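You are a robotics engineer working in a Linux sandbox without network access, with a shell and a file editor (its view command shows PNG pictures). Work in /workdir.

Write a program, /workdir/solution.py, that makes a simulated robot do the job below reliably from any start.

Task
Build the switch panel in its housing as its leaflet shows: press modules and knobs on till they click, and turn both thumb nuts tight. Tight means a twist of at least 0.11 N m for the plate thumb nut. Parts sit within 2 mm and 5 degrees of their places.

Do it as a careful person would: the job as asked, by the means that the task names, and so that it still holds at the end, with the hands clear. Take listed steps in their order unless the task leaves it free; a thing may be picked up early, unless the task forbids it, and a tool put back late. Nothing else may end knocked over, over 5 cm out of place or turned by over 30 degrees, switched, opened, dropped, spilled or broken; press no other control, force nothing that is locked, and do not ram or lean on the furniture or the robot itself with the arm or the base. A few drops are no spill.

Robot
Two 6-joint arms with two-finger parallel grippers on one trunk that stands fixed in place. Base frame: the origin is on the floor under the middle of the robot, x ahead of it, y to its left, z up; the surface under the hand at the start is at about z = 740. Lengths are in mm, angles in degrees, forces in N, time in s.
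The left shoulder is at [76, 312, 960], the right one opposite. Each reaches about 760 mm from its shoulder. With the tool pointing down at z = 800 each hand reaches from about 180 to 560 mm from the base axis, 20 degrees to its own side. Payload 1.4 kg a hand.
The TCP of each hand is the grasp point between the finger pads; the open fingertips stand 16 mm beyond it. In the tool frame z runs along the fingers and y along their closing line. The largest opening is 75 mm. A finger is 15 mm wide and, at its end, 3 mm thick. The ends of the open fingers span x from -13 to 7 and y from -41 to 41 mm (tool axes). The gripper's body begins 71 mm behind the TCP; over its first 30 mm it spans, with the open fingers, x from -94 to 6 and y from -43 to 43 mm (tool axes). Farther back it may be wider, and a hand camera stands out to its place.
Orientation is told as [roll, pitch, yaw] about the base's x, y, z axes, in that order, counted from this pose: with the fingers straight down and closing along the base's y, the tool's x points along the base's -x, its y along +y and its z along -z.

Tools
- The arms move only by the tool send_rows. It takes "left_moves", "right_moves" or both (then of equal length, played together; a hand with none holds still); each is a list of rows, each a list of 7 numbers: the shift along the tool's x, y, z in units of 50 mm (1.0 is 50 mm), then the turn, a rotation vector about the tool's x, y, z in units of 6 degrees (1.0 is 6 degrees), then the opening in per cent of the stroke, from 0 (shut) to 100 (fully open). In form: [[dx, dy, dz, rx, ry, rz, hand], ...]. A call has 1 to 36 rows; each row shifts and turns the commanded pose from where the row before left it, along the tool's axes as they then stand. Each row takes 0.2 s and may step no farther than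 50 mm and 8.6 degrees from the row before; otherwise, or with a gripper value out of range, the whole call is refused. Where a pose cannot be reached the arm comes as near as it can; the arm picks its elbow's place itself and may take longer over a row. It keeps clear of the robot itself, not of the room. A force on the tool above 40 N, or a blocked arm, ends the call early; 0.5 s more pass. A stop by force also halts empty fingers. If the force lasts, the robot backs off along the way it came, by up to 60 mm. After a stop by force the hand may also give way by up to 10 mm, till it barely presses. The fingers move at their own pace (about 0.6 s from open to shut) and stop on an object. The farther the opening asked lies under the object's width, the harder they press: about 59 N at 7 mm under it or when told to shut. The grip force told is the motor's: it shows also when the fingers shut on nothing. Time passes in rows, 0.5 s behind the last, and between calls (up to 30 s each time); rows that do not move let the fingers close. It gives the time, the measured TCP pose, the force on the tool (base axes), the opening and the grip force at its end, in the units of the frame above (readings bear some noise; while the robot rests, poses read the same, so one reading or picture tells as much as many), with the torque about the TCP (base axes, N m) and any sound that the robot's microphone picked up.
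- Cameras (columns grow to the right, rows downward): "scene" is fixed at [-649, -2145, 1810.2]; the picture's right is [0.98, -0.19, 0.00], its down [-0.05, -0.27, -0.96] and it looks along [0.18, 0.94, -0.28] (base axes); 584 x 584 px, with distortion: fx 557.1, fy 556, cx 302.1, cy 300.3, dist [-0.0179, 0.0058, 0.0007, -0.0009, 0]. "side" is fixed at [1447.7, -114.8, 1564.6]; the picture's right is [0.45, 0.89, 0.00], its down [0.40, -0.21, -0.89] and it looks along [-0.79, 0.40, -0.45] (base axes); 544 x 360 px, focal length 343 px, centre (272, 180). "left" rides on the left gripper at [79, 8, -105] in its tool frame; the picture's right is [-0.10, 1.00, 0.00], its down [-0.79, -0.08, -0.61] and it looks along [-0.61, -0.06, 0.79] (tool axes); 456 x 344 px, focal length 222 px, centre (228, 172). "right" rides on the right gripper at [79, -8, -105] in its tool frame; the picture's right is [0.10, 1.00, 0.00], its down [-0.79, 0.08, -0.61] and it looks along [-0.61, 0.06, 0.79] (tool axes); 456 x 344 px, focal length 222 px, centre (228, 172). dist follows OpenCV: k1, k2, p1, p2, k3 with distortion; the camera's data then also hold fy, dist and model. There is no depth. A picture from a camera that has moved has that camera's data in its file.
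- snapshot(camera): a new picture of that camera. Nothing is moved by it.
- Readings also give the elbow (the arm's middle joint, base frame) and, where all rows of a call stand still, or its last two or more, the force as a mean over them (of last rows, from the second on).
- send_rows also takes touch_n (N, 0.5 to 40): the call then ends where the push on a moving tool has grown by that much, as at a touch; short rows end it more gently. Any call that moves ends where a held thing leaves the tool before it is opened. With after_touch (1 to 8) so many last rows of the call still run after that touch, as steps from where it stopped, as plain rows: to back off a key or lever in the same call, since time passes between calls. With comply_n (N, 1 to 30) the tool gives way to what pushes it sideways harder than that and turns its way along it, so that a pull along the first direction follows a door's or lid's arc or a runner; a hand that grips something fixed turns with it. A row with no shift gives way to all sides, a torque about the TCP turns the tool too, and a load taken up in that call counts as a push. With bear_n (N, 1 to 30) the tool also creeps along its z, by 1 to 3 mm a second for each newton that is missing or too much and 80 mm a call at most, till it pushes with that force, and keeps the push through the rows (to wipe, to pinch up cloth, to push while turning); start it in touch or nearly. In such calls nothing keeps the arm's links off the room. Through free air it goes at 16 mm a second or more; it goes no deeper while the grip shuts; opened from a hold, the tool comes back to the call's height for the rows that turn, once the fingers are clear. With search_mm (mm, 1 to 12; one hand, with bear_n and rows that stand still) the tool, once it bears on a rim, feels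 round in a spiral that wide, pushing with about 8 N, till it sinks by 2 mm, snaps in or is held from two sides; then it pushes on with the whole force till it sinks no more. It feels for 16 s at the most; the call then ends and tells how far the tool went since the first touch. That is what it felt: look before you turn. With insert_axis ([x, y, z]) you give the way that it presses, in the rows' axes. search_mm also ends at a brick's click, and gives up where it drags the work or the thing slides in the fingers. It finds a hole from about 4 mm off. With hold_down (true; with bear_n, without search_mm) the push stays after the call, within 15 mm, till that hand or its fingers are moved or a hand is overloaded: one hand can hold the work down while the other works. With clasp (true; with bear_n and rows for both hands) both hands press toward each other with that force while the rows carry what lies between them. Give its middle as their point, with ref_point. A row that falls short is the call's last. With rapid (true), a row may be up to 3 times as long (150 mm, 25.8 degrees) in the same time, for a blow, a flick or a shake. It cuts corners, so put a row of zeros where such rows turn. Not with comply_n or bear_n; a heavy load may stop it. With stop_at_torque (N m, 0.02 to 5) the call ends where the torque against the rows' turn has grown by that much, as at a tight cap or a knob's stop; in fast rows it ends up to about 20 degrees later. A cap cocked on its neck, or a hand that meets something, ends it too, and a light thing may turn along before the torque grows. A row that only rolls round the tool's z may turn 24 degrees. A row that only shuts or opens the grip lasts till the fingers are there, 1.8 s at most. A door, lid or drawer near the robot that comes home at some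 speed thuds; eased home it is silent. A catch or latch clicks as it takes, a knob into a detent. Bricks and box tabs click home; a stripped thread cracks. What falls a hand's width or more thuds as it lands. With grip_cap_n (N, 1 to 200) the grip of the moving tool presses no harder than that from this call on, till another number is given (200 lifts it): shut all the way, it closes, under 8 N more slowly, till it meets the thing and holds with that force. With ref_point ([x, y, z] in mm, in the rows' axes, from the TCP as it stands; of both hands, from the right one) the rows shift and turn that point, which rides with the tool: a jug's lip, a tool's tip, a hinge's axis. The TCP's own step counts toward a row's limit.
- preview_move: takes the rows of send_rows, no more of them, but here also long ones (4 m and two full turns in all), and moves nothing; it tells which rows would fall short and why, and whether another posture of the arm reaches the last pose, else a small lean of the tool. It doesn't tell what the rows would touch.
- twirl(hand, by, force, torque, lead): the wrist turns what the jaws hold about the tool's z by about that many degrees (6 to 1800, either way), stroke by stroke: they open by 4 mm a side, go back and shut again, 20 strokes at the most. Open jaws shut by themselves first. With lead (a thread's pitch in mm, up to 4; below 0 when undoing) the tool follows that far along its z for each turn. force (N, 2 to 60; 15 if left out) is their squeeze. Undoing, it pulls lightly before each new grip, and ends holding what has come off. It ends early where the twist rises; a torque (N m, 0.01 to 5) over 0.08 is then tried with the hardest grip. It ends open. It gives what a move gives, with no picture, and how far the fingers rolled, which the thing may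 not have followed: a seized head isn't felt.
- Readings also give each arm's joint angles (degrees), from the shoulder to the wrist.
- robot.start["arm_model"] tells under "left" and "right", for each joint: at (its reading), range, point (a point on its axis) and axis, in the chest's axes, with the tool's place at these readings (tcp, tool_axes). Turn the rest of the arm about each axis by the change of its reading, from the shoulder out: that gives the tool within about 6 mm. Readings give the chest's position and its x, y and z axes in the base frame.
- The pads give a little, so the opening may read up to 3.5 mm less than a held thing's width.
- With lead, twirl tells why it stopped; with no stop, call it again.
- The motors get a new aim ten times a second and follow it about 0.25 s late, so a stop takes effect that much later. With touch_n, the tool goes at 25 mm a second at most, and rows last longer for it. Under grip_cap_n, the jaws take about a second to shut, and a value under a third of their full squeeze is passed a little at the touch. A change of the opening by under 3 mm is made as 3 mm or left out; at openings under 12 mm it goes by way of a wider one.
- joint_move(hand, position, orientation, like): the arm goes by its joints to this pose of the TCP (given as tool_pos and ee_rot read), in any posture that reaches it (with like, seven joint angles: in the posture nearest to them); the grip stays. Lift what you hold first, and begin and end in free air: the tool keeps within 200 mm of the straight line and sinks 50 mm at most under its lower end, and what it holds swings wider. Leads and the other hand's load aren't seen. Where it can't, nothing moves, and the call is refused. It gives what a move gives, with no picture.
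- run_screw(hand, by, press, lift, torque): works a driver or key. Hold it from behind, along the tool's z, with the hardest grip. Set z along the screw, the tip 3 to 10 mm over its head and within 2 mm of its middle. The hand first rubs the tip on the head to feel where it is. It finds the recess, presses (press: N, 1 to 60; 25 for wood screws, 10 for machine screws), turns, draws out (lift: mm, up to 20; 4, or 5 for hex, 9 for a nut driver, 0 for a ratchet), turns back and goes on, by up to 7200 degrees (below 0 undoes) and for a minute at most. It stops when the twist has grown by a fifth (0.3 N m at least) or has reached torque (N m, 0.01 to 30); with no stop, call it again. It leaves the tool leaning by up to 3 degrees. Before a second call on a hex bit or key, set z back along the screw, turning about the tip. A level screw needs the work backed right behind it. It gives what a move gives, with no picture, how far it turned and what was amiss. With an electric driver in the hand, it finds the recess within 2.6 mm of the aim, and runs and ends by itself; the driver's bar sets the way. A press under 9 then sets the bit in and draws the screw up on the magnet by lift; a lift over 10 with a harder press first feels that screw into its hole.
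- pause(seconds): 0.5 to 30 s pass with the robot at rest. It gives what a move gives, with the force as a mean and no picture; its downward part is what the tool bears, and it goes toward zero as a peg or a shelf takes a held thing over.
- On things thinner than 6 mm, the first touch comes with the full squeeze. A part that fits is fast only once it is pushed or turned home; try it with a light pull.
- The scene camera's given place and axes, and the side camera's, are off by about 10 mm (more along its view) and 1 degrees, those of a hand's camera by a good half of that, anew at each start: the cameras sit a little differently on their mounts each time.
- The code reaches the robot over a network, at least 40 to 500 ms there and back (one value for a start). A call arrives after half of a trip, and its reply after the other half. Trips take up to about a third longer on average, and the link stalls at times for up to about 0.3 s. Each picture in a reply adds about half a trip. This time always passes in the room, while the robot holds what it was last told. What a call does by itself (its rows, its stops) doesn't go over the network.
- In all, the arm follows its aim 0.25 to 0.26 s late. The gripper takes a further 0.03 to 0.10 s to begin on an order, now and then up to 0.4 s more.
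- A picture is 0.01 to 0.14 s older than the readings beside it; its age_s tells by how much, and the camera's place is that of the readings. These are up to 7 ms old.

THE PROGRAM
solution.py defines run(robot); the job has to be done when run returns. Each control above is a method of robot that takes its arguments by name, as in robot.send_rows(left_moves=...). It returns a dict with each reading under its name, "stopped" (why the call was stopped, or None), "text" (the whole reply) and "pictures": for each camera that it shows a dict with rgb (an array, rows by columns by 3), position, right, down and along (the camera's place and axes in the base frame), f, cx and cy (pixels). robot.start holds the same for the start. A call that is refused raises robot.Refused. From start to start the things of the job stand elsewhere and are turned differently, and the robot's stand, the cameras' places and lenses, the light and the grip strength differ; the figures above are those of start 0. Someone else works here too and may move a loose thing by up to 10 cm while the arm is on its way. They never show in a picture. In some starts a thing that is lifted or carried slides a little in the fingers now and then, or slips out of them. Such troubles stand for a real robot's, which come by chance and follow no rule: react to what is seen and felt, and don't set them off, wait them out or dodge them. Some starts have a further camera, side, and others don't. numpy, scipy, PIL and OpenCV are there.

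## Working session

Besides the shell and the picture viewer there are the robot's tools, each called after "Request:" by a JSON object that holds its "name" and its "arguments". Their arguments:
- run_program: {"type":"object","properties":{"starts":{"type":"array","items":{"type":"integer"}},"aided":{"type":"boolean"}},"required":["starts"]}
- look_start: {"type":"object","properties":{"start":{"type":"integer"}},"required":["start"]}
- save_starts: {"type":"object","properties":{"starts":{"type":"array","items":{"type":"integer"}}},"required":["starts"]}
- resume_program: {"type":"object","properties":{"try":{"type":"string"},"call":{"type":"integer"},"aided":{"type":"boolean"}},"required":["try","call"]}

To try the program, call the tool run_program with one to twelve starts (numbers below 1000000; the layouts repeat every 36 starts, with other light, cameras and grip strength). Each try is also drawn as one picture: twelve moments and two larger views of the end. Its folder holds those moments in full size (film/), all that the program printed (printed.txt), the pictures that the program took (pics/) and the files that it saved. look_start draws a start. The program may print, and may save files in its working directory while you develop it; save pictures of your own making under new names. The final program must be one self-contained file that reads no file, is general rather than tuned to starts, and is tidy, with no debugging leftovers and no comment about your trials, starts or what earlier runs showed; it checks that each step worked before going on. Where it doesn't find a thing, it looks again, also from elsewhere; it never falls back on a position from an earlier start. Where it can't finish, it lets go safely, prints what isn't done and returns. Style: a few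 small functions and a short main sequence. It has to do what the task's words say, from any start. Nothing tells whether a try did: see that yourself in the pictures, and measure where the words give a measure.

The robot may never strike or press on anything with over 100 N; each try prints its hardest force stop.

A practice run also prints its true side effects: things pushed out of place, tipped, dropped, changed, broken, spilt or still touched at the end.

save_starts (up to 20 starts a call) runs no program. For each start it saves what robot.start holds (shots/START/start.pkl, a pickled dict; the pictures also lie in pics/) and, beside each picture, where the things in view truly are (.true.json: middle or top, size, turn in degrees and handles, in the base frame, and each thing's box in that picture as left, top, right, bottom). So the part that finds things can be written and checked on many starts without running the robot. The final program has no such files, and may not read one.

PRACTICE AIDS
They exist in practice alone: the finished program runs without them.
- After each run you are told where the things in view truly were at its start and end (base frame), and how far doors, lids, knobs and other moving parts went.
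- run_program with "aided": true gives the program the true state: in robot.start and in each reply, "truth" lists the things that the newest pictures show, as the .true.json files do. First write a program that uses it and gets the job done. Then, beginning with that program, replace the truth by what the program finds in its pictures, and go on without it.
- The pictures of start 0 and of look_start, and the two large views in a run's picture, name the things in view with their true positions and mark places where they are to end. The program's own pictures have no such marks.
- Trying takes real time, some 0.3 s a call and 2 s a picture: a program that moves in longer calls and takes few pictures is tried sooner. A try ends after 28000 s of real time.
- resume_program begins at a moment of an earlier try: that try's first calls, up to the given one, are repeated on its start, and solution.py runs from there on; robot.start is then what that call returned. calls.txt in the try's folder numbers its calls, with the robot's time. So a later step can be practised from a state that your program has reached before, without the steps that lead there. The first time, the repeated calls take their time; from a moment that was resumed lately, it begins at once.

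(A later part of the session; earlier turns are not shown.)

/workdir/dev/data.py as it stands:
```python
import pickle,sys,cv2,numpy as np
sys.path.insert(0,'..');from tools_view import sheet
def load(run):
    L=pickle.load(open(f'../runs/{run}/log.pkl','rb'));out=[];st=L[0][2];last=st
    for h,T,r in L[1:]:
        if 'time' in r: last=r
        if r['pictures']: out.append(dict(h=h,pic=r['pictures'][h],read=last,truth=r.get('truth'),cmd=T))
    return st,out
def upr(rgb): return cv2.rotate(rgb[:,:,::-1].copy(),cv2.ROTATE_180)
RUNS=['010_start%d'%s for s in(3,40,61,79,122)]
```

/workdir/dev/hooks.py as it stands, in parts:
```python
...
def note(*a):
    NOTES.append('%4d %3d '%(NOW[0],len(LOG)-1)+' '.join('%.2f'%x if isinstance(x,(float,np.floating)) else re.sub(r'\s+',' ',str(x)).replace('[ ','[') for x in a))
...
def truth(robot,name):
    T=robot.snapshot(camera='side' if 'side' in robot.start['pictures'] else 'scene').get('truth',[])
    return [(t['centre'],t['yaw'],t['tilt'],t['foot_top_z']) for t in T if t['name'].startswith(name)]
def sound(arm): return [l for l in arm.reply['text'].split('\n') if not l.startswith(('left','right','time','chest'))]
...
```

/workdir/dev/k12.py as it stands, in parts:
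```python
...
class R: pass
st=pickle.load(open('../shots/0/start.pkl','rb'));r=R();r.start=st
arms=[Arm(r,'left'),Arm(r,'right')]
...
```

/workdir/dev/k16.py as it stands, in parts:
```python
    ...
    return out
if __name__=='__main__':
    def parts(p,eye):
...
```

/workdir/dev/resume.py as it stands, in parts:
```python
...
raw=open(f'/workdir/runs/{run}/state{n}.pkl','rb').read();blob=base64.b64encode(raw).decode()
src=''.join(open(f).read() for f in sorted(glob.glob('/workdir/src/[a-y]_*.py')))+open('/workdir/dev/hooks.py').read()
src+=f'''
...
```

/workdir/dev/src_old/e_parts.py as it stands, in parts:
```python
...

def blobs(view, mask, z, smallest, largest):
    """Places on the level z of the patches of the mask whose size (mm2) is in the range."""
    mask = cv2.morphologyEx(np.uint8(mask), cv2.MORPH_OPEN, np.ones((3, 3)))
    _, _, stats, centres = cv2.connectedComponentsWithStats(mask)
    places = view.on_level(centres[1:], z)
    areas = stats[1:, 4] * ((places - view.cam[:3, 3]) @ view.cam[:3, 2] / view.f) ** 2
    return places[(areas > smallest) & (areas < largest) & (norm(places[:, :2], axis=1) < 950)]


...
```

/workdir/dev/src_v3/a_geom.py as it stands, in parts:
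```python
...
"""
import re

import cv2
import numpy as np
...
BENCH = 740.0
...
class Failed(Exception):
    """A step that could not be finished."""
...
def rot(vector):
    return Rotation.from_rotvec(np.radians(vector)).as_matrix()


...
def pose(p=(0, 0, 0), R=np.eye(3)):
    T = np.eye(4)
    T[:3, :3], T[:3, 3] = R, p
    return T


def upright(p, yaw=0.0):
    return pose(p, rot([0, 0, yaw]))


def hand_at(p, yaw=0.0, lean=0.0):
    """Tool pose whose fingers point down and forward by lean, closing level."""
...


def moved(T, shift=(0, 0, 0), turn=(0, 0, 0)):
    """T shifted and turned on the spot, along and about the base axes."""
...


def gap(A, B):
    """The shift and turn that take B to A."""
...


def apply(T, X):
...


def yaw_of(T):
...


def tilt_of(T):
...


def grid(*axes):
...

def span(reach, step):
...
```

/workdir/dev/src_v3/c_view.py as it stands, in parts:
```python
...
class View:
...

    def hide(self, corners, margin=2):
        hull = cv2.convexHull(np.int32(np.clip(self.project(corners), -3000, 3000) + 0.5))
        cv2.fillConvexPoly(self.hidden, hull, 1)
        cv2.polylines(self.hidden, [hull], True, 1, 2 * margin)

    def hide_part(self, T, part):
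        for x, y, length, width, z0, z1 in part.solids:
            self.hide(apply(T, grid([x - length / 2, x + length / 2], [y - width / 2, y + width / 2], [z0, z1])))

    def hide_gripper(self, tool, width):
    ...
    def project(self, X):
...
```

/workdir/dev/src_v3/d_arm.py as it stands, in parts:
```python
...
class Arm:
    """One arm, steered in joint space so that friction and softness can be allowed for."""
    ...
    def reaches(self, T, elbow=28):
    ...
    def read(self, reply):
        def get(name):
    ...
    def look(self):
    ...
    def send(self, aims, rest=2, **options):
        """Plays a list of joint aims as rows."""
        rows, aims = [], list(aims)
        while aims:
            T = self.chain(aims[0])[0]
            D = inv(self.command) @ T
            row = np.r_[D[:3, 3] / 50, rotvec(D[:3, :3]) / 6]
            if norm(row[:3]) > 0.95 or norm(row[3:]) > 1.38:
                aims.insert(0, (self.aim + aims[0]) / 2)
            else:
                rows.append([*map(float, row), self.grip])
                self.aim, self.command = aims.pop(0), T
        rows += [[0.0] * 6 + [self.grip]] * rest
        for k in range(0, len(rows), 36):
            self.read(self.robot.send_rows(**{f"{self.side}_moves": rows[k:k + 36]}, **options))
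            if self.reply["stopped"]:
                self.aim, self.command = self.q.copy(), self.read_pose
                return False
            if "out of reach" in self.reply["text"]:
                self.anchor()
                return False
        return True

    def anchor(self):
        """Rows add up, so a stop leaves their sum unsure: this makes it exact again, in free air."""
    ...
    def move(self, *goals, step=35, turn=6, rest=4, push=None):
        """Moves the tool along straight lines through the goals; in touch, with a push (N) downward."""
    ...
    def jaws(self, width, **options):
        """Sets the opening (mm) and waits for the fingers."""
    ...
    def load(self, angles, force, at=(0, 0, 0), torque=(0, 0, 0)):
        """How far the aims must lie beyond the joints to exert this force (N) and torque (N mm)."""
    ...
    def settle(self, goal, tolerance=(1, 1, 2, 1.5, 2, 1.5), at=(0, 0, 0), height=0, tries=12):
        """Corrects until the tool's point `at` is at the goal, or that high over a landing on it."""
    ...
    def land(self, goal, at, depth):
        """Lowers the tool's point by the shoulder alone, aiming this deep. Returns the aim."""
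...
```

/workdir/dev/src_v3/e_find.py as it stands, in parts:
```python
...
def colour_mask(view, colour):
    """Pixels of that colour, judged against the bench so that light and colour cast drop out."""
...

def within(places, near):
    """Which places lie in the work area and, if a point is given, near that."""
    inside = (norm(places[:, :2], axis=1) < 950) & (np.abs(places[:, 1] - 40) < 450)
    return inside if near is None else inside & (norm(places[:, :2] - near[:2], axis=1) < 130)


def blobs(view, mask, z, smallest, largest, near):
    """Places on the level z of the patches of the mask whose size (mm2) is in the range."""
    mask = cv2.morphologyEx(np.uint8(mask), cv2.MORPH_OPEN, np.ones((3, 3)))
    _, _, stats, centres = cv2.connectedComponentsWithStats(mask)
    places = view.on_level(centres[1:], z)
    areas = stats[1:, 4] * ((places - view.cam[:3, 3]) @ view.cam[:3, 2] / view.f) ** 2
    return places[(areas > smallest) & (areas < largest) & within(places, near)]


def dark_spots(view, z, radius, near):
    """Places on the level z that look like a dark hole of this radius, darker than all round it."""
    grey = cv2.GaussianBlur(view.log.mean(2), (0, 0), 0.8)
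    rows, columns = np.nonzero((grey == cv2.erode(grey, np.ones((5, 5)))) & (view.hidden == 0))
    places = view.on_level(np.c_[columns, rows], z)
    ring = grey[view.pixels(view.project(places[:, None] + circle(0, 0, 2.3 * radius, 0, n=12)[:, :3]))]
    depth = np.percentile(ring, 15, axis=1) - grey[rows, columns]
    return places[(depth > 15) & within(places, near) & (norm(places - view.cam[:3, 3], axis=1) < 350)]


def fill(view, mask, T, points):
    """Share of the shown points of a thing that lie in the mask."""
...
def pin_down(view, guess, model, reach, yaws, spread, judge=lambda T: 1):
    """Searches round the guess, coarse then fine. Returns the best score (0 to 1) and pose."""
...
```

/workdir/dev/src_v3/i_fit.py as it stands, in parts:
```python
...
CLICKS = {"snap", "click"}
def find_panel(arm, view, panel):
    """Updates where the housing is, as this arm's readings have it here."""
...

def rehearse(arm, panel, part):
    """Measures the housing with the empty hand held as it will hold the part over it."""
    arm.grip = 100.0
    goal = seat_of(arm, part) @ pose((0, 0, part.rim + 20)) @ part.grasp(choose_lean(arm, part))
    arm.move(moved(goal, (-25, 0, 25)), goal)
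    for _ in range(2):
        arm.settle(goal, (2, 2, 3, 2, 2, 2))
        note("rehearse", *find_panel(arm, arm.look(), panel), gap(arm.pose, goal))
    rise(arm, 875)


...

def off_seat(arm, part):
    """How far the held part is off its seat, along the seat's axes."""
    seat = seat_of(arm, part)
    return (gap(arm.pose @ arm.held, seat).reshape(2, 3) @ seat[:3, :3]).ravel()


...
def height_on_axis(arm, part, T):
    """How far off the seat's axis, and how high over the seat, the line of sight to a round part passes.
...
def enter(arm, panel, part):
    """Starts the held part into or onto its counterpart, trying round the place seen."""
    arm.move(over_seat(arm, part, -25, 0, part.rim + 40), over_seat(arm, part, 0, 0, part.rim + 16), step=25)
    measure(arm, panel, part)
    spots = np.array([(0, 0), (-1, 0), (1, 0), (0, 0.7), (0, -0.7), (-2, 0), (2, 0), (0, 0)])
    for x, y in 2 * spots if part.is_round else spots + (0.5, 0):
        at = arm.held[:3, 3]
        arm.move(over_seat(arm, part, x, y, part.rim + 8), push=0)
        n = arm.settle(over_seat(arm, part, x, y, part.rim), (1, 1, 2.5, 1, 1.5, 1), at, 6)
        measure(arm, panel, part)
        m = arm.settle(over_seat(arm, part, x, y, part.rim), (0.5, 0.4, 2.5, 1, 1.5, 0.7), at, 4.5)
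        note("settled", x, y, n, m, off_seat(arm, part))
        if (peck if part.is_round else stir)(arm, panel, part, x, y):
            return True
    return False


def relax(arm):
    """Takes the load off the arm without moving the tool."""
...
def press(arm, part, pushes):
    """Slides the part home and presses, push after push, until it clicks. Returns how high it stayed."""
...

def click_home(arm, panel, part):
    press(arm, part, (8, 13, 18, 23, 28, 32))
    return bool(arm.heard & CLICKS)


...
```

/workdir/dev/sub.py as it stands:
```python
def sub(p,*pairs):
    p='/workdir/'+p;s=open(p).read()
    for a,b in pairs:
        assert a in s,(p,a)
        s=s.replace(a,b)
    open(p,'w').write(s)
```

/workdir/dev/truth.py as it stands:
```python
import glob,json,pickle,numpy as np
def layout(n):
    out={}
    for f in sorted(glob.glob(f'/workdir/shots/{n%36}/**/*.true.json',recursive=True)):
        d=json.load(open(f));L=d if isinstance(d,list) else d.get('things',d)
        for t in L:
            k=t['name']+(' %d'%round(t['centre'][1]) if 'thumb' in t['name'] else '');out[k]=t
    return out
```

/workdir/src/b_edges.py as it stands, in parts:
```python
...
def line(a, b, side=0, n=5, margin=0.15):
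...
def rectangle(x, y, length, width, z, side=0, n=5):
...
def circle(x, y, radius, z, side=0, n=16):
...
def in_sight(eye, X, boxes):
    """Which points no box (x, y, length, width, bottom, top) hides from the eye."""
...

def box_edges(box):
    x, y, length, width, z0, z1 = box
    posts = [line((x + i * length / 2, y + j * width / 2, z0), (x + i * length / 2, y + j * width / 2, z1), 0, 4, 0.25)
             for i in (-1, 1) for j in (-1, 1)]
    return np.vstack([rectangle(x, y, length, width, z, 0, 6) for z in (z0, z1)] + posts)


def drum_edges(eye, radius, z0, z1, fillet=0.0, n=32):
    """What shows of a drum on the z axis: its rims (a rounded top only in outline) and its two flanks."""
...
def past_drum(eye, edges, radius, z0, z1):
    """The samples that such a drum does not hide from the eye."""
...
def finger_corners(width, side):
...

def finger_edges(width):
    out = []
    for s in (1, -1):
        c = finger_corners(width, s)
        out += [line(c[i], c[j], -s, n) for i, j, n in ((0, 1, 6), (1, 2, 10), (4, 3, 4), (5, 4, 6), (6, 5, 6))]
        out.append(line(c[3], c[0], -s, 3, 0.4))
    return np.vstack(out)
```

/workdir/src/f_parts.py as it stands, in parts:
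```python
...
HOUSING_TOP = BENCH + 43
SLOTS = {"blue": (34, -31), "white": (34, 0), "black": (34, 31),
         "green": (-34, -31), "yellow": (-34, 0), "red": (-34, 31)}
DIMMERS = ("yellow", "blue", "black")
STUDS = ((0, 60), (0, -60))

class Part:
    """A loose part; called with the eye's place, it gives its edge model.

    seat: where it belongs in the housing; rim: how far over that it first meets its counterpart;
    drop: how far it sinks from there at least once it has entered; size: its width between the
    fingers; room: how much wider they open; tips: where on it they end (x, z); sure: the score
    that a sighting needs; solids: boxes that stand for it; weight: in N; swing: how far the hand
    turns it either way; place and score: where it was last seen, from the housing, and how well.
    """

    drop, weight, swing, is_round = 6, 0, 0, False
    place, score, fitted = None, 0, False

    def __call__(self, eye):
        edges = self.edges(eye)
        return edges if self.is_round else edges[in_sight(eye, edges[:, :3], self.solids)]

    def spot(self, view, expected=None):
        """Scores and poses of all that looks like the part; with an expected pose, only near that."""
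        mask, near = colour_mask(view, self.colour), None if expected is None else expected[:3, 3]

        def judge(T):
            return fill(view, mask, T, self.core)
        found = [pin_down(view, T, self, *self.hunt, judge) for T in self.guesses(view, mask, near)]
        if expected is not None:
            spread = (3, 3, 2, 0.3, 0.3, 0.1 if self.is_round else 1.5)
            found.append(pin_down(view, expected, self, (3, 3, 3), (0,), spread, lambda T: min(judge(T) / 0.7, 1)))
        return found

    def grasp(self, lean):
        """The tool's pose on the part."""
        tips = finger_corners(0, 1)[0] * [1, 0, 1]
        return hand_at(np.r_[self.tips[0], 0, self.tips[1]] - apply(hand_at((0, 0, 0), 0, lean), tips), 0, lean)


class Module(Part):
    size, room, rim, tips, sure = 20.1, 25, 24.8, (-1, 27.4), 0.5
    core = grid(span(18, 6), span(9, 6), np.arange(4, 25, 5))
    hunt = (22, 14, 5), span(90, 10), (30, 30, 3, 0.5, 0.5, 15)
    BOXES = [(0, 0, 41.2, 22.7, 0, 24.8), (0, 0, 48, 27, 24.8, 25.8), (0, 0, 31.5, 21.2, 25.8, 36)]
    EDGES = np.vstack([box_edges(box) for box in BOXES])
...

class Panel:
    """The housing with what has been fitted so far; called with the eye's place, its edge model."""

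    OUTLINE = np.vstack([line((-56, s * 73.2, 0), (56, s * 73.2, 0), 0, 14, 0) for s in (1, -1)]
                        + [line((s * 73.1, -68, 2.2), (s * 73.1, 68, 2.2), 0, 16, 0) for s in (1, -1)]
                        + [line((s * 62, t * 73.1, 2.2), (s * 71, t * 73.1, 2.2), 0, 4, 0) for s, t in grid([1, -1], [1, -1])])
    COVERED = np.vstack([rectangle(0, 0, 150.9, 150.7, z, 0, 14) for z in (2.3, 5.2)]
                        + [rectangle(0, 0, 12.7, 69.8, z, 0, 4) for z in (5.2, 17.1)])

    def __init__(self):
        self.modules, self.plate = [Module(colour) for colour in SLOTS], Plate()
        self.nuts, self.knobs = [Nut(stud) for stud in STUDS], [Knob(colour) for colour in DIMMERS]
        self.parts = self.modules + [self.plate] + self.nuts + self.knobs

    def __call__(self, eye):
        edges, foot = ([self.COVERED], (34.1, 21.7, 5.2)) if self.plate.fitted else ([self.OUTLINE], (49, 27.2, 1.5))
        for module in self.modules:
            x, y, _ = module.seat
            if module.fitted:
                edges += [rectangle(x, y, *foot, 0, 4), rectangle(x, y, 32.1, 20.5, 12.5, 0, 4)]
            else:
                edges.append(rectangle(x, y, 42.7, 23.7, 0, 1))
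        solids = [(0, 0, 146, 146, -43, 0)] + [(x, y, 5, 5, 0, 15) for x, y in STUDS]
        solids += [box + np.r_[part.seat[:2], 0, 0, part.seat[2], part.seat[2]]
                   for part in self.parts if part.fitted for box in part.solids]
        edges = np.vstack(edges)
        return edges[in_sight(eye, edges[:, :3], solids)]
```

```bash
cd /workdir; cp -r src dev/src_v4; cd dev; python - <<'E'
from sub import sub
sub('src/b_edges.py',
('''def box_edges(box):''','''def corners(box):
    x, y, length, width, z0, z1 = box
    return grid([x - length / 2, x + length / 2], [y - width / 2, y + width / 2], [z0, z1])


def box_edges(box):'''),
('''def finger_edges(width):''','''def hand_points(width):
    """Points all over the fingers, the gripper's body and the camera, in the tool's frame."""
    X = [grid(np.linspace(-96, 8, 8), span(45, 15), [-70, -100]), grid([70, 90], span(30, 15), [-96]),
         grid([60, 90], span(15, 15), [-120]), [(110, 0, -150)]]
    for s in (1, -1):
        c = finger_corners(width + 4, s)
        X += [line(c[i], c[j], 0, 7, 0)[:, :3] for i, j in ((0, 1), (1, 2), (4, 5), (5, 6), (2, 6))]
    return np.vstack(X)


def finger_edges(width):'''))
sub('src/c_view.py',
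('''    def hide(self, corners, margin=2):
        hull = cv2.convexHull(np.int32(np.clip(self.project(corners), -3000, 3000) + 0.5))
        cv2.fillConvexPoly(self.hidden, hull, 1)
        cv2.polylines(self.hidden, [hull], True, 1, 2 * margin)

    def hide_part(self, T, part):
        for x, y, length, width, z0, z1 in part.solids:
            self.hide(apply(T, grid([x - length / 2, x + length / 2], [y - width / 2, y + width / 2], [z0, z1])))
''','''    def hide(self, X):
        hull = cv2.convexHull(np.int32(np.clip(self.project(X), -3000, 3000) + 0.5))
        cv2.fillConvexPoly(self.hidden, hull, 1)
        cv2.polylines(self.hidden, [hull], True, 1, 4)

    def hide_boxes(self, T, boxes):
        for box in boxes:
            self.hide(apply(T, corners(box)))
'''))
sub('src/d_arm.py',
('''            if self.reply["stopped"]:
                self.aim, self.command = self.q.copy(), self.read_pose
                return False
''','''            if self.reply["stopped"]:
                self.aim, self.command = self.q.copy(), self.read_pose
                if self.held is not None and "left the tool" in self.reply["stopped"]:
                    raise Slipped
                return False
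'''))
s=open('../src/f_parts.py').read()
a=s.index('class Part:');b=s.index('class Panel:')
new='''class Part:
    """A loose part; called with the eye's place, it gives its edge model.

    seat: where it belongs in the housing; rim: how far over that it first meets its counterpart;
    drop: how far it sinks from there at least once it has entered; size: its width between the
    fingers; room: how much wider they open; tips: where on it they end (x, z); swing: how far the
    hand turns it either way; solids: boxes that stand for it; middle: the height of its middle;
    across: its widths there, by axis; rests: the turns that lay it on each of its faces; stand: the
    height of what it is laid out on; area: its size in a picture (mm2); hunt: how to search for it;
    sure: the score that a sighting needs; weight: in N; place and score: where it was last seen,
    from the housing, and by how much that sighting was better than sure.
    """

    drop, weight, swing, stand, is_round = 6, 0, 0, 0, False
    across, rests = {}, [(0, 0, 0)]
    place, score, fitted, dropped = None, 0, False, False

    def __call__(self, eye):
        edges = self.edges(eye)
        return edges if self.is_round else edges[in_sight(eye, edges[:, :3], self.solids)]

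    @property
    def ample(self):
        """The score at which a search may end."""
        return 0.3 if self.dropped else 0.12

    def guesses(self, view, mask, level):
        return [pose([*p[:2], level]) for p in blobs(view, mask, level + self.middle, *self.area)]

    def lowest(self, T):
        return min(apply(T, corners(box))[:, 2].min() for box in self.solids)

    def lying(self, turn):
        """Its pose when it lies so turned on the level 0, with its middle over the origin."""
        T = pose(R=rot(turn)) @ pose((0, 0, -self.middle))
        return moved(T, (0, 0, -self.lowest(T)))

    def resting(self, T):
        """T turned the least way onto one of the part's faces."""
        ups = [T[:3, :3] @ (rot(turn)[2] * [s, s, 1]) for turn in self.rests for s in (1, -1)]
        return moved(T, turn=np.degrees(np.cross(max(ups, key=lambda up: up[2]), (0, 0, 1))))

    def pin(self, view, mask, guess, turn, hunt):
        """Score and pose of the part round the guess, if it lies so turned."""
        rest = self.lying(turn)

        def model(eye):
            edges = self(apply(inv(rest), eye))
            return np.c_[apply(rest, edges[:, :3]), edges[:, 3:6] @ rest[:3, :3].T, edges[:, 6]]
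        score, T = pin_down(view, guess, model, *hunt, lambda T: fill(view, mask, T @ rest, self.core))
        return score, T @ rest

    def spot(self, view, housing, expected=None):
        """Scores and poses of all that looks like the part; with an expected pose, only near that.

        A dropped part may lie on any of its faces, on the bench or on the housing.
        """
        mask, found = colour_mask(view, self.colour), []
        levels, turns, hunt = [BENCH + self.stand], self.rests[:1], self.hunt
        if self.dropped:
            levels, turns, hunt = [BENCH, HOUSING_TOP + 3], self.rests, (hunt[0], span(180, 12), (30, 30, 4, 0.5, 0.5, 15))
        for level in levels:
            for T in self.guesses(view, mask, level):
                near = expected is None or norm(gap(T, expected)[:2]) < 130
                if near and (level < HOUSING_TOP or np.abs(gap(T, housing)[:2]).max() < 85):
                    found += [self.pin(view, mask, T, turn, hunt) for turn in turns]
        if expected is not None:
            found.append(pin_down(view, expected, self, (3, 3, 3), (0,), (3, 3, 2, 0.3, 0.3, 1.5),
                                  lambda T: min(fill(view, mask, T, self.core) / 0.7, 1)))
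        return found

    def grasp(self, lean):
        """The tool's pose on the part for fitting it."""
        tips = finger_corners(0, 1)[0] * [1, 0, 1]
        return hand_at(np.r_[self.tips[0], 0, self.tips[1]] - apply(hand_at((0, 0, 0), 0, lean), tips), 0, lean)


class Module(Part):
    size, room, rim, tips, sure, middle, area = 20.1, 25, 24.8, (-1, 27.4), 0.5, 20, (250, 4500)
    across, rests = {0: 43, 1: 23}, [(0, 0, 0), (0, 82.2, 0), (85, 0, 0)]
    core = grid(span(18, 6), span(9, 6), np.arange(4, 25, 5))
    hunt = (22, 14, 5), span(90, 10), (30, 30, 3, 0.5, 0.5, 15)
    BOXES = [(0, 0, 41.2, 22.7, 0, 24.8), (0, 0, 48, 27, 24.8, 25.8), (0, 0, 31.5, 21.2, 25.8, 36)]
    EDGES = np.vstack([box_edges(box) for box in BOXES])

    def __init__(self, colour):
        self.name, self.colour, self.seat = f"{colour} module", colour, (*SLOTS[colour], -24.8)
        if colour in DIMMERS:
            self.solids = self.BOXES + [(0, 0, 8, 8, 36, 49)]
        else:
            self.solids, self.rests = self.BOXES + [(0, 0, 24, 14, 36, 40.5)], self.rests + [(0, 180, 0)]

    def edges(self, eye):
        return self.EDGES


class Plate(Part):
    name, colour, seat = "cover plate", "brass", (0, 0, 2.3)
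    size, room, rim, tips, sure, middle, area = 69, 6, 13.5, (-2, 5.5), 0.65, 3, (2500, 40000)
    stand, weight = 12, 1.4
    core = grid([-60, -10, 60], span(60, 30), [3])
    hunt = (50, 40, 4), span(40, 5), (60, 60, 5, 1, 1, 10)
    EDGES = np.vstack([rectangle(0, 0, 150, 150, z, 0, 10) for z in (0, 3)] + [box_edges((0, 0, 12.6, 69.8, 3, 14.9))]
                      + [rectangle(x, y, 33.5, 22.4, 3, 0, 4) for x, y in SLOTS.values()]
                      + [circle(x, y, 2.8, 3, 0, 8) for x, y in STUDS])
    solids = ([(x, 0, a, 150, 0, 3) for x, a in ((-62.9, 24.2), (0, 34.5), (62.9, 24.2))] + [(0, 0, 12.6, 69.8, 3, 14.9)]
              + [(0, y, 150, b, 0, 3) for y, b in ((-58.6, 32.8), (-15.5, 8.6), (15.5, 8.6), (58.6, 32.8))])

    def edges(self, eye):
        return self.EDGES


class Round(Part):
    is_round, room, stand, middle = True, 14, 8, 9
    rests = [(0, 0, 0), (0, 90, 0), (0, 180, 0)]
    hunt = (14, 10, 9), (0,), (20, 20, 4, 0.3, 0.3, 0.1)


class Knob(Round):
    size, rim, tips, sure, drop, area, across = 23.2, 11, (-2, 7.5), 0.72, 5, (250, 1100), {1: 23}
    core = grid(span(7, 7), span(7, 7), [2, 8, 14])
    solids = [(0, 0, 24, 24, 0, 17)]

    def __init__(self, colour):
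        self.name, self.colour, self.seat = f"{colour} knob", colour, (*SLOTS[colour], 14.3)

    def edges(self, eye):
        return drum_edges(eye, 12.35, 0, 17.7, 4.5)


class Nut(Round):
    name, colour, swing = "thumb nut", "steel", 40
    size, rim, tips, sure, drop, area, across = 17.4, 10.5, (-2, 6.5), 0.68, 3.6, (100, 700), {1: 17}
    core = circle(0, 0, 6.2, 14, n=12)[:, :3]
    solids = [(0, 0, 19, 19, 4.1, 14), (0, 0, 12, 12, 0, 4.1)]

    def __init__(self, stud):
        self.seat = (*stud, 5.2)

    def edges(self, eye):
        body = 9.4, 4.1, 14.2
        return np.vstack([drum_edges(eye, *body), circle(0, 0, 2.65, 14.2 * (eye[2] > 7), np.sign(eye[2] - 7), 10),
                          past_drum(eye, drum_edges(eye, 6.4, 0.2, 3.8, n=20), *body)])

    def guesses(self, view, mask, level):
        found = [pose([*p[:2], level]) for p in dark_spots(view, level + 14, 2.6)]
        found = [T for T in found if fill(view, mask, T, self.core) > 0.8]
        return found + super().guesses(view, mask, level) if self.dropped else found


'''
s=s[:a]+new+s[b:]
open('../src/f_parts.py','w').write(s)
sub('src/f_parts.py',
('''        solids = [(0, 0, 146, 146, -43, 0)] + [(x, y, 5, 5, 0, 15) for x, y in STUDS]
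        solids += [box + np.r_[part.seat[:2], 0, 0, part.seat[2], part.seat[2]]
                   for part in self.parts if part.fitted for box in part.solids]
        edges = np.vstack(edges)
        return edges[in_sight(eye, edges[:, :3], solids)]
''','''        edges = np.vstack(edges)
        return edges[in_sight(eye, edges[:, :3], self.solids())]

    def solids(self):
        boxes = [(0, 0, 146, 146, -43, 0)] + [(x, y, 5, 5, 0, 15) for x, y in STUDS]
        return boxes + [box for part in self.parts if part.fitted for box in part.seated()]
'''),
('''    def lying(self, turn):''','''    def seated(self):
        return np.add(self.solids, [*self.seat[:2], 0, 0, self.seat[2], self.seat[2]])

    def lying(self, turn):'''))
sub('src/e_find.py',
('''def within(places, near):
    """Which places lie in the work area and, if a point is given, near that."""
    inside = (norm(places[:, :2], axis=1) < 950) & (np.abs(places[:, 1] - 40) < 450)
    return inside if near is None else inside & (norm(places[:, :2] - near[:2], axis=1) < 130)
''','''def in_work_area(places):
    return (norm(places[:, :2], axis=1) < 950) & (np.abs(places[:, 1] - 40) < 450)
'''),('largest, near):','largest):'),('radius, near):','radius):'),('within(places, near)','in_work_area(places)'))
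E
cat > ../src/h_handle.py <<'E'
# ---------------------------------------------------------------- looking for parts

SURVEY = {"left": ((330, 230, 960, 0, 5), (430, 260, 960, 0, 28), (420, 120, 930, -25, 15),
                   (400, 330, 940, -25, 15), (330, 110, 940, 20, 10), (480, 150, 930, 15, 30),
                   (280, 170, 930, 0, -20)),
          "right": ((380, -120, 880, 0, 0), (420, -100, 930, 25, 15), (360, -30, 900, -15, 5),
                    (470, -170, 890, 0, 25), (350, -200, 900, 20, 5), (280, -130, 930, 0, -20))}


def rise(arm, z=860):
    if arm.pose[2, 3] < z - 5:
        arm.move(moved(arm.pose, (0, 0, z - arm.pose[2, 3])), step=20, rest=2, push=0)


def park(arm):
    goal = hand_at((300, 330 if arm.side == "left" else -330, 950))
    if norm(gap(goal, arm.pose)) > 30:
        rise(arm, 880)
        arm.grip = 100.0
        arm.move(goal)


def sole(arms, arm):
    """Gets the other arm out of this one's way."""
    for other in arms:
        if other is not arm:
            park(other)
    return arm


def sightings(arm, panel, parts, expected=None):
    """Takes a picture; for each part, its best score and place.

    Of several good sightings, the one nearest to the expected pose, or else to the seat, counts.
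    """
    view, found = arm.look(), []
    if not any(part.dropped for part in parts):
        view.hide_boxes(arm.housing, panel.solids())
    for other in panel.parts:
        if other.fitted and other.colour in [part.colour for part in parts]:
            view.hide_boxes(arm.housing, other.seated())
    for part in parts:
        wish = arm.housing @ pose(part.seat) if expected is None else expected
        score, T = max(part.spot(view, arm.housing, expected), default=(0, np.eye(4)),
                       key=lambda f: min(f[0], part.sure + part.ample) - norm(gap(f[1], wish)[:3]) / 1000)
        T = min(T, T @ upright((0, 0, 0), 180), key=lambda A: norm(gap(A, wish)[3:]))
        found.append((score - part.sure, inv(arm.housing) @ part.resting(T)))
    return found


def survey(arm, panel, parts, stops=5):
    """Looks from one place after another until all the parts have been seen well."""
    rise(arm)
    arm.grip = 100.0
    for x, y, z, yaw, lean in SURVEY[arm.side][:stops]:
        parts = [part for part in parts if part.score < part.ample]
        if parts:
            arm.move(hand_at((x, y, z), yaw, lean))
            for part, (score, place) in zip(parts, sightings(arm, panel, parts)):
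                if score > part.score:
                    part.score, part.place = score, place
                    note("survey", part.name, score, place[:3, 3], yaw_of(place), tilt_of(place))


def search(arms, panel, part):
    """Looks for a part that is not where it was, first on the side where it was, at last on any face."""
    side = "left" if part.place is not None and part.place[1, 3] > -30 else "right"
    part.score, part.place = 0, None
    for part.dropped in sorted({part.dropped, True}):
        for arm in sorted(arms, key=lambda a: a.side != side):
            if part.score < part.ample:
                survey(sole(arms, arm), panel, [part], None)
        if part.place is not None:
            return
    raise Failed(f"the {part.name} was not found")


# ---------------------------------------------------------------- picking

ROOM = [(0, 0, 310, 1000, 0, 905), (0, 0, 3000, 3000, 0, BENCH + 1)]    # the robot's crossbeam, the bench
Grasp = namedtuple("Grasp", "arm pose size room")


def facing(arm, part, place):
    """The part's pose in the base frame; one that is round from above is turned to face the shoulder."""
    T = arm.housing @ place
    x, y = T[:2, 3] - arm.points[0, :2]
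    return moved(T, turn=(0, 0, (np.degrees(np.arctan2(y, x)) - yaw_of(T)) * (part.is_round and abs(T[2, 2]) > 0.7)))


def seat_of(arm, part):
    return facing(arm, part, pose(part.seat))


def is_clear(arm, panel, part, tool, opening):
    """Whether the hand can come down to this pose with nothing but the part in its way."""
    things = [(np.eye(4), ROOM), (arm.housing, panel.solids())]
    things += [(arm.housing @ p.place, p.solids) for p in panel.parts if p is not part and p.score > 0 and not p.fitted]
    X, above = apply(tool, hand_points(opening)), tool[:3, 3] + [0, 0, 5000]
    return all(in_sight(apply(inv(T), above), apply(inv(T), X), boxes).all() for T, boxes in things)


def fitting_grasp(arms, panel, part):
    """The steepest grasp that is clear and reaches both the part and its seat without stretching the arm."""
    if tilt_of(part.place) > 20:
        return None
    for elbow, leans in ((44, (32, 35, 38, 41, 44)), (32, (38, 41, 44, 47)), (27, (44, 47, 50, 53, 56))):
        for lean in leans:
            for arm in sorted(arms, key=lambda a: norm(seat_of(a, part)[:3, 3] - a.points[0])):
                seat, grasp = seat_of(arm, part), part.grasp(lean)
                places = [facing(arm, part, part.place), seat @ pose((0, 0, part.rim + 20))]
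                places += [seat @ upright((0, 0, 0), s * part.swing) for s in (1, -1)]
                if (all(arm.reaches(T @ grasp, elbow) for T in places)
                        and is_clear(arm, panel, part, places[0] @ grasp, part.size + part.room)):
                    return Grasp(arm, grasp, part.size, part.room)
    return None


def pinches(arm, panel, part):
    """All clear grasps that close level across the part's middle, with their leans."""
    T = facing(arm, part, part.place)
    for axis, size in part.across.items():
        for y in (T[:3, axis], -T[:3, axis]) if abs(T[2, axis]) < 0.1 else ():
            for lean in range(-35, 60, 5):
                tool = hand_at(apply(T, (0, 0, part.middle)), np.degrees(np.arctan2(-y[0], y[1])), lean) @ pose((0, 0, -10))
                if arm.reaches(tool, 25) and is_clear(arm, panel, part, tool, size + 20):
                    yield Grasp(arm, inv(T) @ tool, size, 20), lean


def free_spot(arm, panel, part):
    """The point of the bench on this arm's side that lies farthest from where other parts were seen."""
    spots = grid(np.arange(-140, -50, 20), np.arange(150, 340, 20) * (1 if arm.side == "left" else -1), [-43])
    others = np.array([p.place[:3, 3] for p in panel.parts if p is not part and p.place is not None])
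    return apply(arm.housing, max(spots, key=lambda spot: min(norm(others - spot, axis=1).min(), 130)))


def righting_grasp(arms, panel, part):
    """A grasp, and a pose to set the part down in, that leave it as upright and square as one move can."""
    options = []
    for arm in arms:
        spot = free_spot(arm, panel, part)
        for grasp, lean in pinches(arm, panel, part):
            for new in range(-35, 55, 5):
                T = hand_at(spot, 0, new) @ inv(grasp.pose)
                T, rest = moved(T, (0, 0, BENCH - part.lowest(T))), part.resting(T)
                fall, askew = norm(gap(rest, T)[3:]), abs((yaw_of(rest) + 90) % 180 - 90) * (tilt_of(rest) < 20)
                if fall < 17:
                    options.append((tilt_of(rest) + fall + askew / 2 + (abs(lean - 10) + abs(new - 10)) / 10, grasp, T))
    for _, grasp, T in sorted(options, key=lambda option: option[0]):
        if grasp.arm.reaches(T @ grasp.pose) and is_clear(grasp.arm, panel, part, T @ grasp.pose, grasp.size + 10):
            return grasp, T
    raise Failed(f"the {part.name} lies where no hand can take it")


def approach(grasp, panel, part):
    """Brings the open fingers round the part, looking on the way. False if it is not as it was."""
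    arm, room = grasp.arm, grasp.room
    arm.anchor()
    arm.grip = 100.0
    for height in (65, 30, 0):
        T = facing(arm, part, part.place)
        goal = T @ grasp.pose
        if height:
            back = moved(goal, goal[:3, 0] * [0.5, 0.5, 0] * height + [0, 0, height])
            there = arm.move(back if is_clear(arm, panel, part, back, 75) else moved(goal, (0, 0, height)))
        else:
            arm.grip = min(100.0, (grasp.size + room) / 0.75)
            there = arm.move(moved(goal, (0, 0, 30)), moved(goal, (0, 0, 20)), step=10)
            if there:
                n = arm.settle(goal, (2, room / 6, 3, 2, 2, 2), height=16)
                arm.land(goal, (0, 0, 0), -1)
                note("down", n, gap(arm.pose, goal), "tilt", 180 - tilt_of(goal))
                arm.settle(goal, (1.5, 1, 2, 1.5, 2, 1.5))
        part.score, part.place = sightings(arm, panel, [part], T)[0]
        change = gap(facing(arm, part, part.place), T)
        note("spot", height, part.score, change, tilt_of(part.place))
        if not there or part.score <= 0 or norm(change[:3]) > 8 + height / 2 or norm(change[3:]) > 15:
            return False
    note("settle", arm.settle(facing(arm, part, part.place) @ grasp.pose, (1, 0.7, 1.2, 1.5, 2, 1)))
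    return True


def take(grasp, panel, part, slack):
    """Grips the part, checks its width between the fingers and lifts it. Whether that worked."""
    arm = grasp.arm
    if approach(grasp, panel, part):
        arm.jaws(0, grip_cap_n=200)
        note("shut", arm.side, arm.width)
        if abs(arm.width - grasp.size) < slack:
            arm.held, arm.weight = inv(arm.pose) @ facing(arm, part, part.place), part.weight
            rise(arm, 875)
            return True
        arm.jaws(grasp.size + grasp.room)
    rise(arm)
    return False


def let_go(arm):
    arm.held, arm.weight = None, 0
    arm.jaws(arm.width + 8)
    back = arm.pose[:3, 0] * [1, 1, 0] * (arm.pose[0, 3] > 400)
    arm.move(moved(arm.pose, 5 * back + [0, 0, 25]), moved(arm.pose, 20 * back + [0, 0, 60]), step=10, push=0)


def set_down(arm, part, T):
    """Sets the held part down in the pose T."""
    goal = T @ inv(arm.held)
    rise(arm, 875)
    arm.move(moved(goal, (0, 0, 875 - goal[2, 3])), moved(goal, (0, 0, 20)), step=25)
    arm.settle(goal, height=12)
    arm.land(goal, (0, 0, 0), 2)
    part.place = inv(arm.housing) @ part.resting(arm.pose @ arm.held)
    let_go(arm)


def pick(arms, panel, part):
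    """Takes the part from wherever it lies now, righting it first if need be. Returns the grasp."""
    for _ in range(10):
        if part.score <= 0:
            search(arms, panel, part)
        grasp = fitting_grasp(arms, panel, part)
        if grasp is None:
            grasp, T = righting_grasp(arms, panel, part)
            note("righting", grasp.arm.side, grasp.size, tilt_of(part.place), yaw_of(part.place), "->", T[:3, 3], tilt_of(T), yaw_of(T))
            sole(arms, grasp.arm)
            if take(grasp, panel, part, 5):
                set_down(grasp.arm, part, T)
                part.stand = 0
        else:
            sole(arms, grasp.arm)
            if part is panel.plate:
                rehearse(grasp, panel, part)
            if take(grasp, panel, part, 2.5):
                return grasp
    raise Failed(f"the {part.name} could not be picked up")


E
python - <<'E'
import sys;sys.path.insert(0,'/workdir/dev')
from sub import sub
sub('src/a_geom.py',('import re\n','import re\nfrom collections import namedtuple\n'))
s=open('/workdir/src/i_fit.py').read()
def cut(a,b,new):
    global s
    i=s.index(a);j=s.index(b) if b else len(s);s=s[:i]+new+s[j:]
cut('def rehearse','def off_seat','''def rehearse(grasp, panel, part):
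    """Measures the housing with the empty hand held as it will hold the part over it."""
    arm = grasp.arm
    arm.grip = 100.0
    goal = seat_of(arm, part) @ pose((0, 0, part.rim + 20)) @ grasp.pose
    arm.move(moved(goal, (-25, 0, 25)), goal)
    for _ in range(2):
        arm.settle(goal, (2, 2, 3, 2, 2, 2))
        note("rehearse", *find_panel(arm, arm.look(), panel), gap(arm.pose, goal))
    rise(arm, 875)


def holds(arm, part):
    return abs(arm.width - part.size) < 2.5


def measure(arm, panel, part):
    """Looks at the held part and, unless that covers it, at the panel; updates where they are."""
    if arm.width < part.size / 2:
        raise Slipped
    view, guess = arm.look(), arm.pose @ arm.held
    score, T = pin_down(view, guess, part, (3, 3, 3), (0,), (1, 1, 1, 0.3, 0.3, 0.3))
    for turn in (-8, 0, 8):
        slid = pin_down(view, moved(guess, turn=turn * arm.pose[:3, 1]), part, (6, 3, 6), (0,), (4, 2, 4, 2, 4, 0.5))
        if slid[0] > score + 0.1:
            note("SLID", score, slid[0], gap(slid[1], guess))
            score, T = slid
    arm.held = inv(arm.pose) @ T
    view.hide_boxes(T, part.solids)
    seen = find_panel(arm, view, panel) if part is not panel.plate else ()
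    note("measure", score, gap(T, guess), *seen, "off", off_seat(arm, part))


''')
cut('def click_home',None,'''def click_home(grasp, panel, part):
    press(grasp.arm, part, (8, 13, 18, 23, 28, 32))
    return bool(grasp.arm.heard & CLICKS)


def lay_down(grasp, panel, part):
    return press(grasp.arm, part, (5, 9)) < 3


def is_down(arm, panel, nut):
    """Whether the picture shows the nut at the foot of its stud."""
    view, seat = arm.look(), seat_of(arm, nut)
    score, T = pin_down(view, seat, nut, (3, 3, 6), (0,), (2, 2, 5, 0.3, 0.3, 0.3))
    view.hide_boxes(T, nut.solids)
    note("is_down", score, *find_panel(arm, view, panel))
    aside, height = height_on_axis(arm, nut, T)
    return score > 0.5 and aside < 2.5 and height < 1.8


def stroke(arm, nut, hold, grip):
    """Takes a new hold of the nut and turns it on; yields the twist read after every 20 degrees."""
    arm.jaws(nut.size + 15)
    arm.anchor()
    arm.move(*map(hold, range(-30, nut.swing + 1, 10)), push=0)
    arm.settle(hold(nut.swing), (2, 2, 2.5, 3, 3, 4), tries=5)
    arm.jaws(0, grip_cap_n=grip)
    if arm.width < nut.size / 2:
        raise Slipped
    for angle in range(nut.swing - 20, -nut.swing - 1, -20):
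        if holds(arm, nut) and arm.move(hold(angle + 10), hold(angle), push=1, turn=5.1, rest=2):
            yield arm.moment[2] + np.cross(arm.pose[:3, 3] - seat_of(arm, nut)[:3, 3], arm.force)[2] / 1000
    note("  stroke", grip, arm.width, gap(arm.pose, hold(angle)), arm.band[1:4], arm.centre[1:4])
    arm.move(arm.pose, push=0, rest=1)


def screw_down(grasp, panel, nut):
    """Runs the nut down stroke by stroke, until the twist has risen well over that of idle turning."""
    arm, seat = grasp.arm, seat_of(grasp.arm, nut)

    def hold(angle):
        return seat @ upright((0, 0, -1.5), angle) @ grasp.pose
    tool, arm.held, twists, grip, stalls = inv(arm.held), None, [], 30, 0
    arm.move(*[seat @ upright((0, 0, 5), -a) @ tool for a in range(0, nut.swing + 1, 10)], push=2, turn=5.1)
    relax(arm)
    for _ in range(50):
        for twist in stroke(arm, nut, hold, grip):
            twists.append(twist)
            rises = np.sort(twists) - min(np.median(twists), 0.17)
            if len(rises) > 8 and rises[-2] > 0.18:
                note("  tight", np.array(twists[-8:]) * 10)
                relax(arm)
                arm.jaws(nut.size + 15)
                arm.move(moved(hold(0), (0, 0, 10)), push=0)
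                if is_down(arm, panel, nut):
                    return True
                twists, stalls = [min(twist, np.median(twists)) for twist in twists], stalls + 1
                break
        note("     ", np.array(twists[-4:]) * 10)
        if stalls > 2:
            break
        if twists and max(twists[-4:]) > np.median(twists) + 0.1:
            grip = min(grip + 7, 51)
    raise Failed("a thumb nut does not run down its stud")


def fit(arms, panel, part):
    """Fits one part; after a mishap it starts over."""
    secure = {Plate: lay_down, Nut: screw_down}.get(type(part), click_home)
    for _ in range(5):
        note("=====", part.name)
        try:
            grasp = pick(arms, panel, part)
            part.fitted = enter(grasp.arm, panel, part) and secure(grasp, panel, part)
            if part.fitted:
                return let_go(grasp.arm)
            set_down(grasp.arm, part, facing(grasp.arm, part, part.place))
        except Slipped:
            note("SLIPPED")
            part.score, part.dropped = 0, True
            for arm in arms:
                arm.held, arm.weight = None, 0
                rise(arm)
    raise Failed(f"the {part.name} is not in its place")


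''')
s=s.replace('''    spots = np.array([(0, 0), (-1, 0), (1, 0), (0, 0.7)''','''    spots = np.array([(0, 0), (-1, 0), (1, 0), (0, 0.7)''')
open('/workdir/src/i_fit.py','w').write(s)
E
grep -h -B3 -A12 "knob" ../runs/031_start1009/notes.txt | grep -E "=====|settled|axis" | tail -12;  grep -h -E "===== .* knob|settled|axis" ../runs/031_start1012/notes.txt | tail -12
```

```text
  69  12 ===== blue module
1884  65  axis 0.20 0.18
1890  65 ===== yellow knob
1935  70 settled 0.00 0.00 2 2 [1. -0.1 14.8 -0.5 0.2 -0.1]
1957  71 ===== blue knob
1988  76 settled 0.00 0.00 2 0 [1.5 0.3 16.3 -0.1 -0.2 -0. ]
2040  81 ===== black knob
2079  86 settled 0.00 0.00 1 1 [1. -0.1 14.9 0.6 0.1 0.1]
1910  73 settled 0.00 0.00 3 3 [1.4 0.3 15.6 0. -0.3 -0.1]
1913  74  axis 0.34 3.64
1928  74 ===== blue knob
1956  79 settled 0.00 0.00 1 2 [0.6 0.2 14.6 -0. 0.2 0.3]
1958  80  axis 0.16 6.27
1974  81 settled -2.00 0.00 6 2 [-1. 0.1 14. -0.2 -0.4 -0.1]
1976  82  axis 0.00 8.76
1992  83 settled 2.00 0.00 4 4 [2.7 0.1 15.9 -0.2 -0.6 0.2]
1994  84  axis 0.28 1.68
2011  84 ===== black knob
2044  89 settled 0.00 0.00 1 1 [1.7 -0.1 17.1 -0.1 -0.5 -0.3]
2046  90  axis 0.52 2.56
```

```bash
cd /workdir/dev; python - <<'E'
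from sub import sub
sub('src/i_fit.py',('for x, y in 2 * spots if part.is_round','for x, y in -2 * spots if part.is_round'),
('''    raise Failed("a thumb nut does not run''','''    let_go(arm)
    raise Failed("a thumb nut does not run'''))
sub('src/h_handle.py',('''    """Looks for a part that is not where it was, first on the side where it was, at last on any face."""
    side = "left" if part.place is not None and part.place[1, 3] > -30 else "right"
    part.score, part.place = 0, None
    for part.dropped in sorted({part.dropped, True}):
        for arm in sorted(arms, key=lambda a: a.side != side):
            if part.score < part.ample:
                survey(sole(arms, arm), panel, [part], None)
        if part.place is not None:
            return
    raise Failed(f"the {part.name} was not found")
''','''    """Looks for a part that is not where it was, first on the side where it was, at last on any face."""
    side = "left" if part.place is not None and part.place[1, 3] > -30 else "right"
    part.score = 0
    for arm in sorted(arms, key=lambda a: a.side != side):
        if part.score < part.ample:
            survey(sole(arms, arm), panel, [part], None)
    if part.score <= 0:
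        if part.dropped:
            raise Failed(f"the {part.name} was not found")
        part.dropped = True
        search(arms, panel, part)
'''))
E
cat > k18.py <<'E'
from lib import *
from truth import layout
import multiprocessing as mp
class R: pass
st=pickle.load(open('../shots/0/start.pkl','rb'));r=R();r.start=st
arms=[Arm(r,'left'),Arm(r,'right')]
def note(*a): pass
def setup(n):
    L=layout(n);pl=[t for k,t in L.items() if 'cover plate' in k][0]['centre'];H=upright((pl[0]-30,pl[1]+215,783))
    for a in arms: a.housing=H
    panel=Panel();nuts=sorted([t for k,t in L.items() if 'thumb' in k],key=lambda t:-t['centre'][1])
    for p in panel.parts:
        ts=[t for k,t in L.items() if all(w in k for w in p.name.split())]
        if isinstance(p,Nut): ts=[nuts[panel.nuts.index(p)]]
        if ts: t=ts[0];p.place=inv(H)@upright((*t['centre'][:2],t['foot_top_z'][0]),(t['yaw']+180)%180-90);p.score=.3
    return panel
def one(n):
    panel=setup(n);row=[];t0=time.time()
    for p in panel.parts:
        if p.place is None: row.append(' -- ');p.fitted=True;continue
        g=fitting_grasp(arms,panel,p)
        if g: row.append(' %s%d'%(g.arm.side[0],round(180-tilt_of(g.pose))))
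        else:
            try:
                g,T=righting_grasp(arms,panel,p);p.place=inv(g.arm.housing)@p.resting(T);g2=fitting_grasp(arms,panel,p)
                row.append(' F%s%d>%s%s'%(g.arm.side[0],round(180-tilt_of(g.pose)),np.int32(T[:2,3]),g2 is not None))
            except Failed: row.append(' XXX')
        p.fitted=True
    return '%2d %s %.1f'%(n,''.join(row),time.time()-t0)
if __name__=='__main__': print('\n'.join(mp.Pool(2).map(one,range(36))))
E
python k18.py
```

```text
 0  l41 l35 l32 l32 l32 l32 r38 l32 r32 r32 r35 l32 0.2
 1  r41 l35 l32 l32 l32 l32 r38 l32 r32 r32 r35 l32 0.2
 2  l41 l35 l32 l32 l32 l32 r38 l32 r32 r32 r35 l32 0.2
 3  r47 l44 l47 l35 l32 l32 r44 l35 r41 r35 r44 l41 0.9
 4  l32 l32 l32 l32 l32 l32 r44 l32 l32 l32 l32 l32 0.2
 5  r41 l35 l35 l32 l32 l32 r38 l32 r32 r32 r35 l32 0.2
 6  l41 Fl10>[421 280]True l32 r32 l32 l32 r38 l32 r32 r32 r35 l32 1.4
 7  r41 l35 l32 l32 l32 l41 r38 l32 r32 r32 r35 l32 0.3
 8  r41 l35 l32 l32 l32 l32 r38 l32 r32 r32 r35 l32 0.2
 9  r41 l35 l32 r32 l32 l32 r38 l32 r32 r32 r35 l32 0.2
10  r41 l35 l32 l32 l32 l32 r38 l32 r32 r32 r35 l32 0.2
11  l32 l32 l32 l32 l32 l41 r44 l32 l32 l32 l32 l32 0.3
12  r41 l35 l32 l32 l32 l32 r38 l32 r32 r32 r35 l32 0.2
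13  l41 l35 l32 r32 l32 l32 r38 l32 r32 r32 r35 l32 0.2
14  l41 l35 l35 l32 l32 l32 r38 l32 r32 r32 r35 l32 0.2
15  r41 l35 l32 l32 l32 l32 r38 l32 r32 r32 r35 l32 0.2
16  r41 l35 l32 r32 l32 l32 r38 l32 r32 r32 r35 l32 0.2
17  l32 l32 l32 l32 l32 l32 r44 l32 l32 l32 l32 l32 0.2
18  r41 l35 l35 l32 l32 l32 r38 l32 r32 r32 r35 l32 0.2
19  l32 l32 l32 l32 l32 l32 r44 l32 l32 l32 l32 l32 0.2
20  r41 l35 l32 l32 l32 l32 r38 l32 r32 r32 r35 l32 0.2
21  r41 l35 l32 l32 l32 l32 r38 l32 r32 r32 r35 l32 0.2
22  r41 l35 l32 l32 l32 l32 r38 l32 r32 r32 r35 l32 0.2
23  r41 l35 l38 l32 l32 l32 r38 l32 r32 r32 r35 l32 0.3
24  l41 l35 l32 l32 l32 l32 r38 l32 r32 r32 r35 l32 0.2
25  l44 l41 l38 l32 l32 l32 r53 l32 l44 l35 l41 l38 0.6
26  r41 l35 l32 l32 l32 l35 r38 l32 r32 r32 r35 l32 0.2
27  r41 l35 l32 l32 l32 l32 r38 l32 r32 r32 r35 l32 0.2
28  l41 l35 l32 r32 l32 l32 r38 l32 r32 r32 r35 l32 0.2
29  l44 l41 l38 l32 l32 l32 r53 l32 l44 l35 l41 l38 0.6
30  l41 l35 --  l32 l32 l32 r38 l32 r32 r32 r35 l32 0.2
31  l41 l35 l32 l32 l32 l32 r38 l32 r32 r32 r35 l32 0.2
32  r41 l35 l44 l32 l32 l32 r38 l32 r32 r32 r35 l32 0.3
33  l41 l35 l32 l32 l32 l32 r38 l32 r32 r32 r35 l32 0.2
34  r41 l35 l32 l32 l32 l32 r38 l32 r32 r32 r35 l32 0.2
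35  r41 l35 l32 l32 l32 l32 r38 l32 r32 r32 r35 l32 0.2
```

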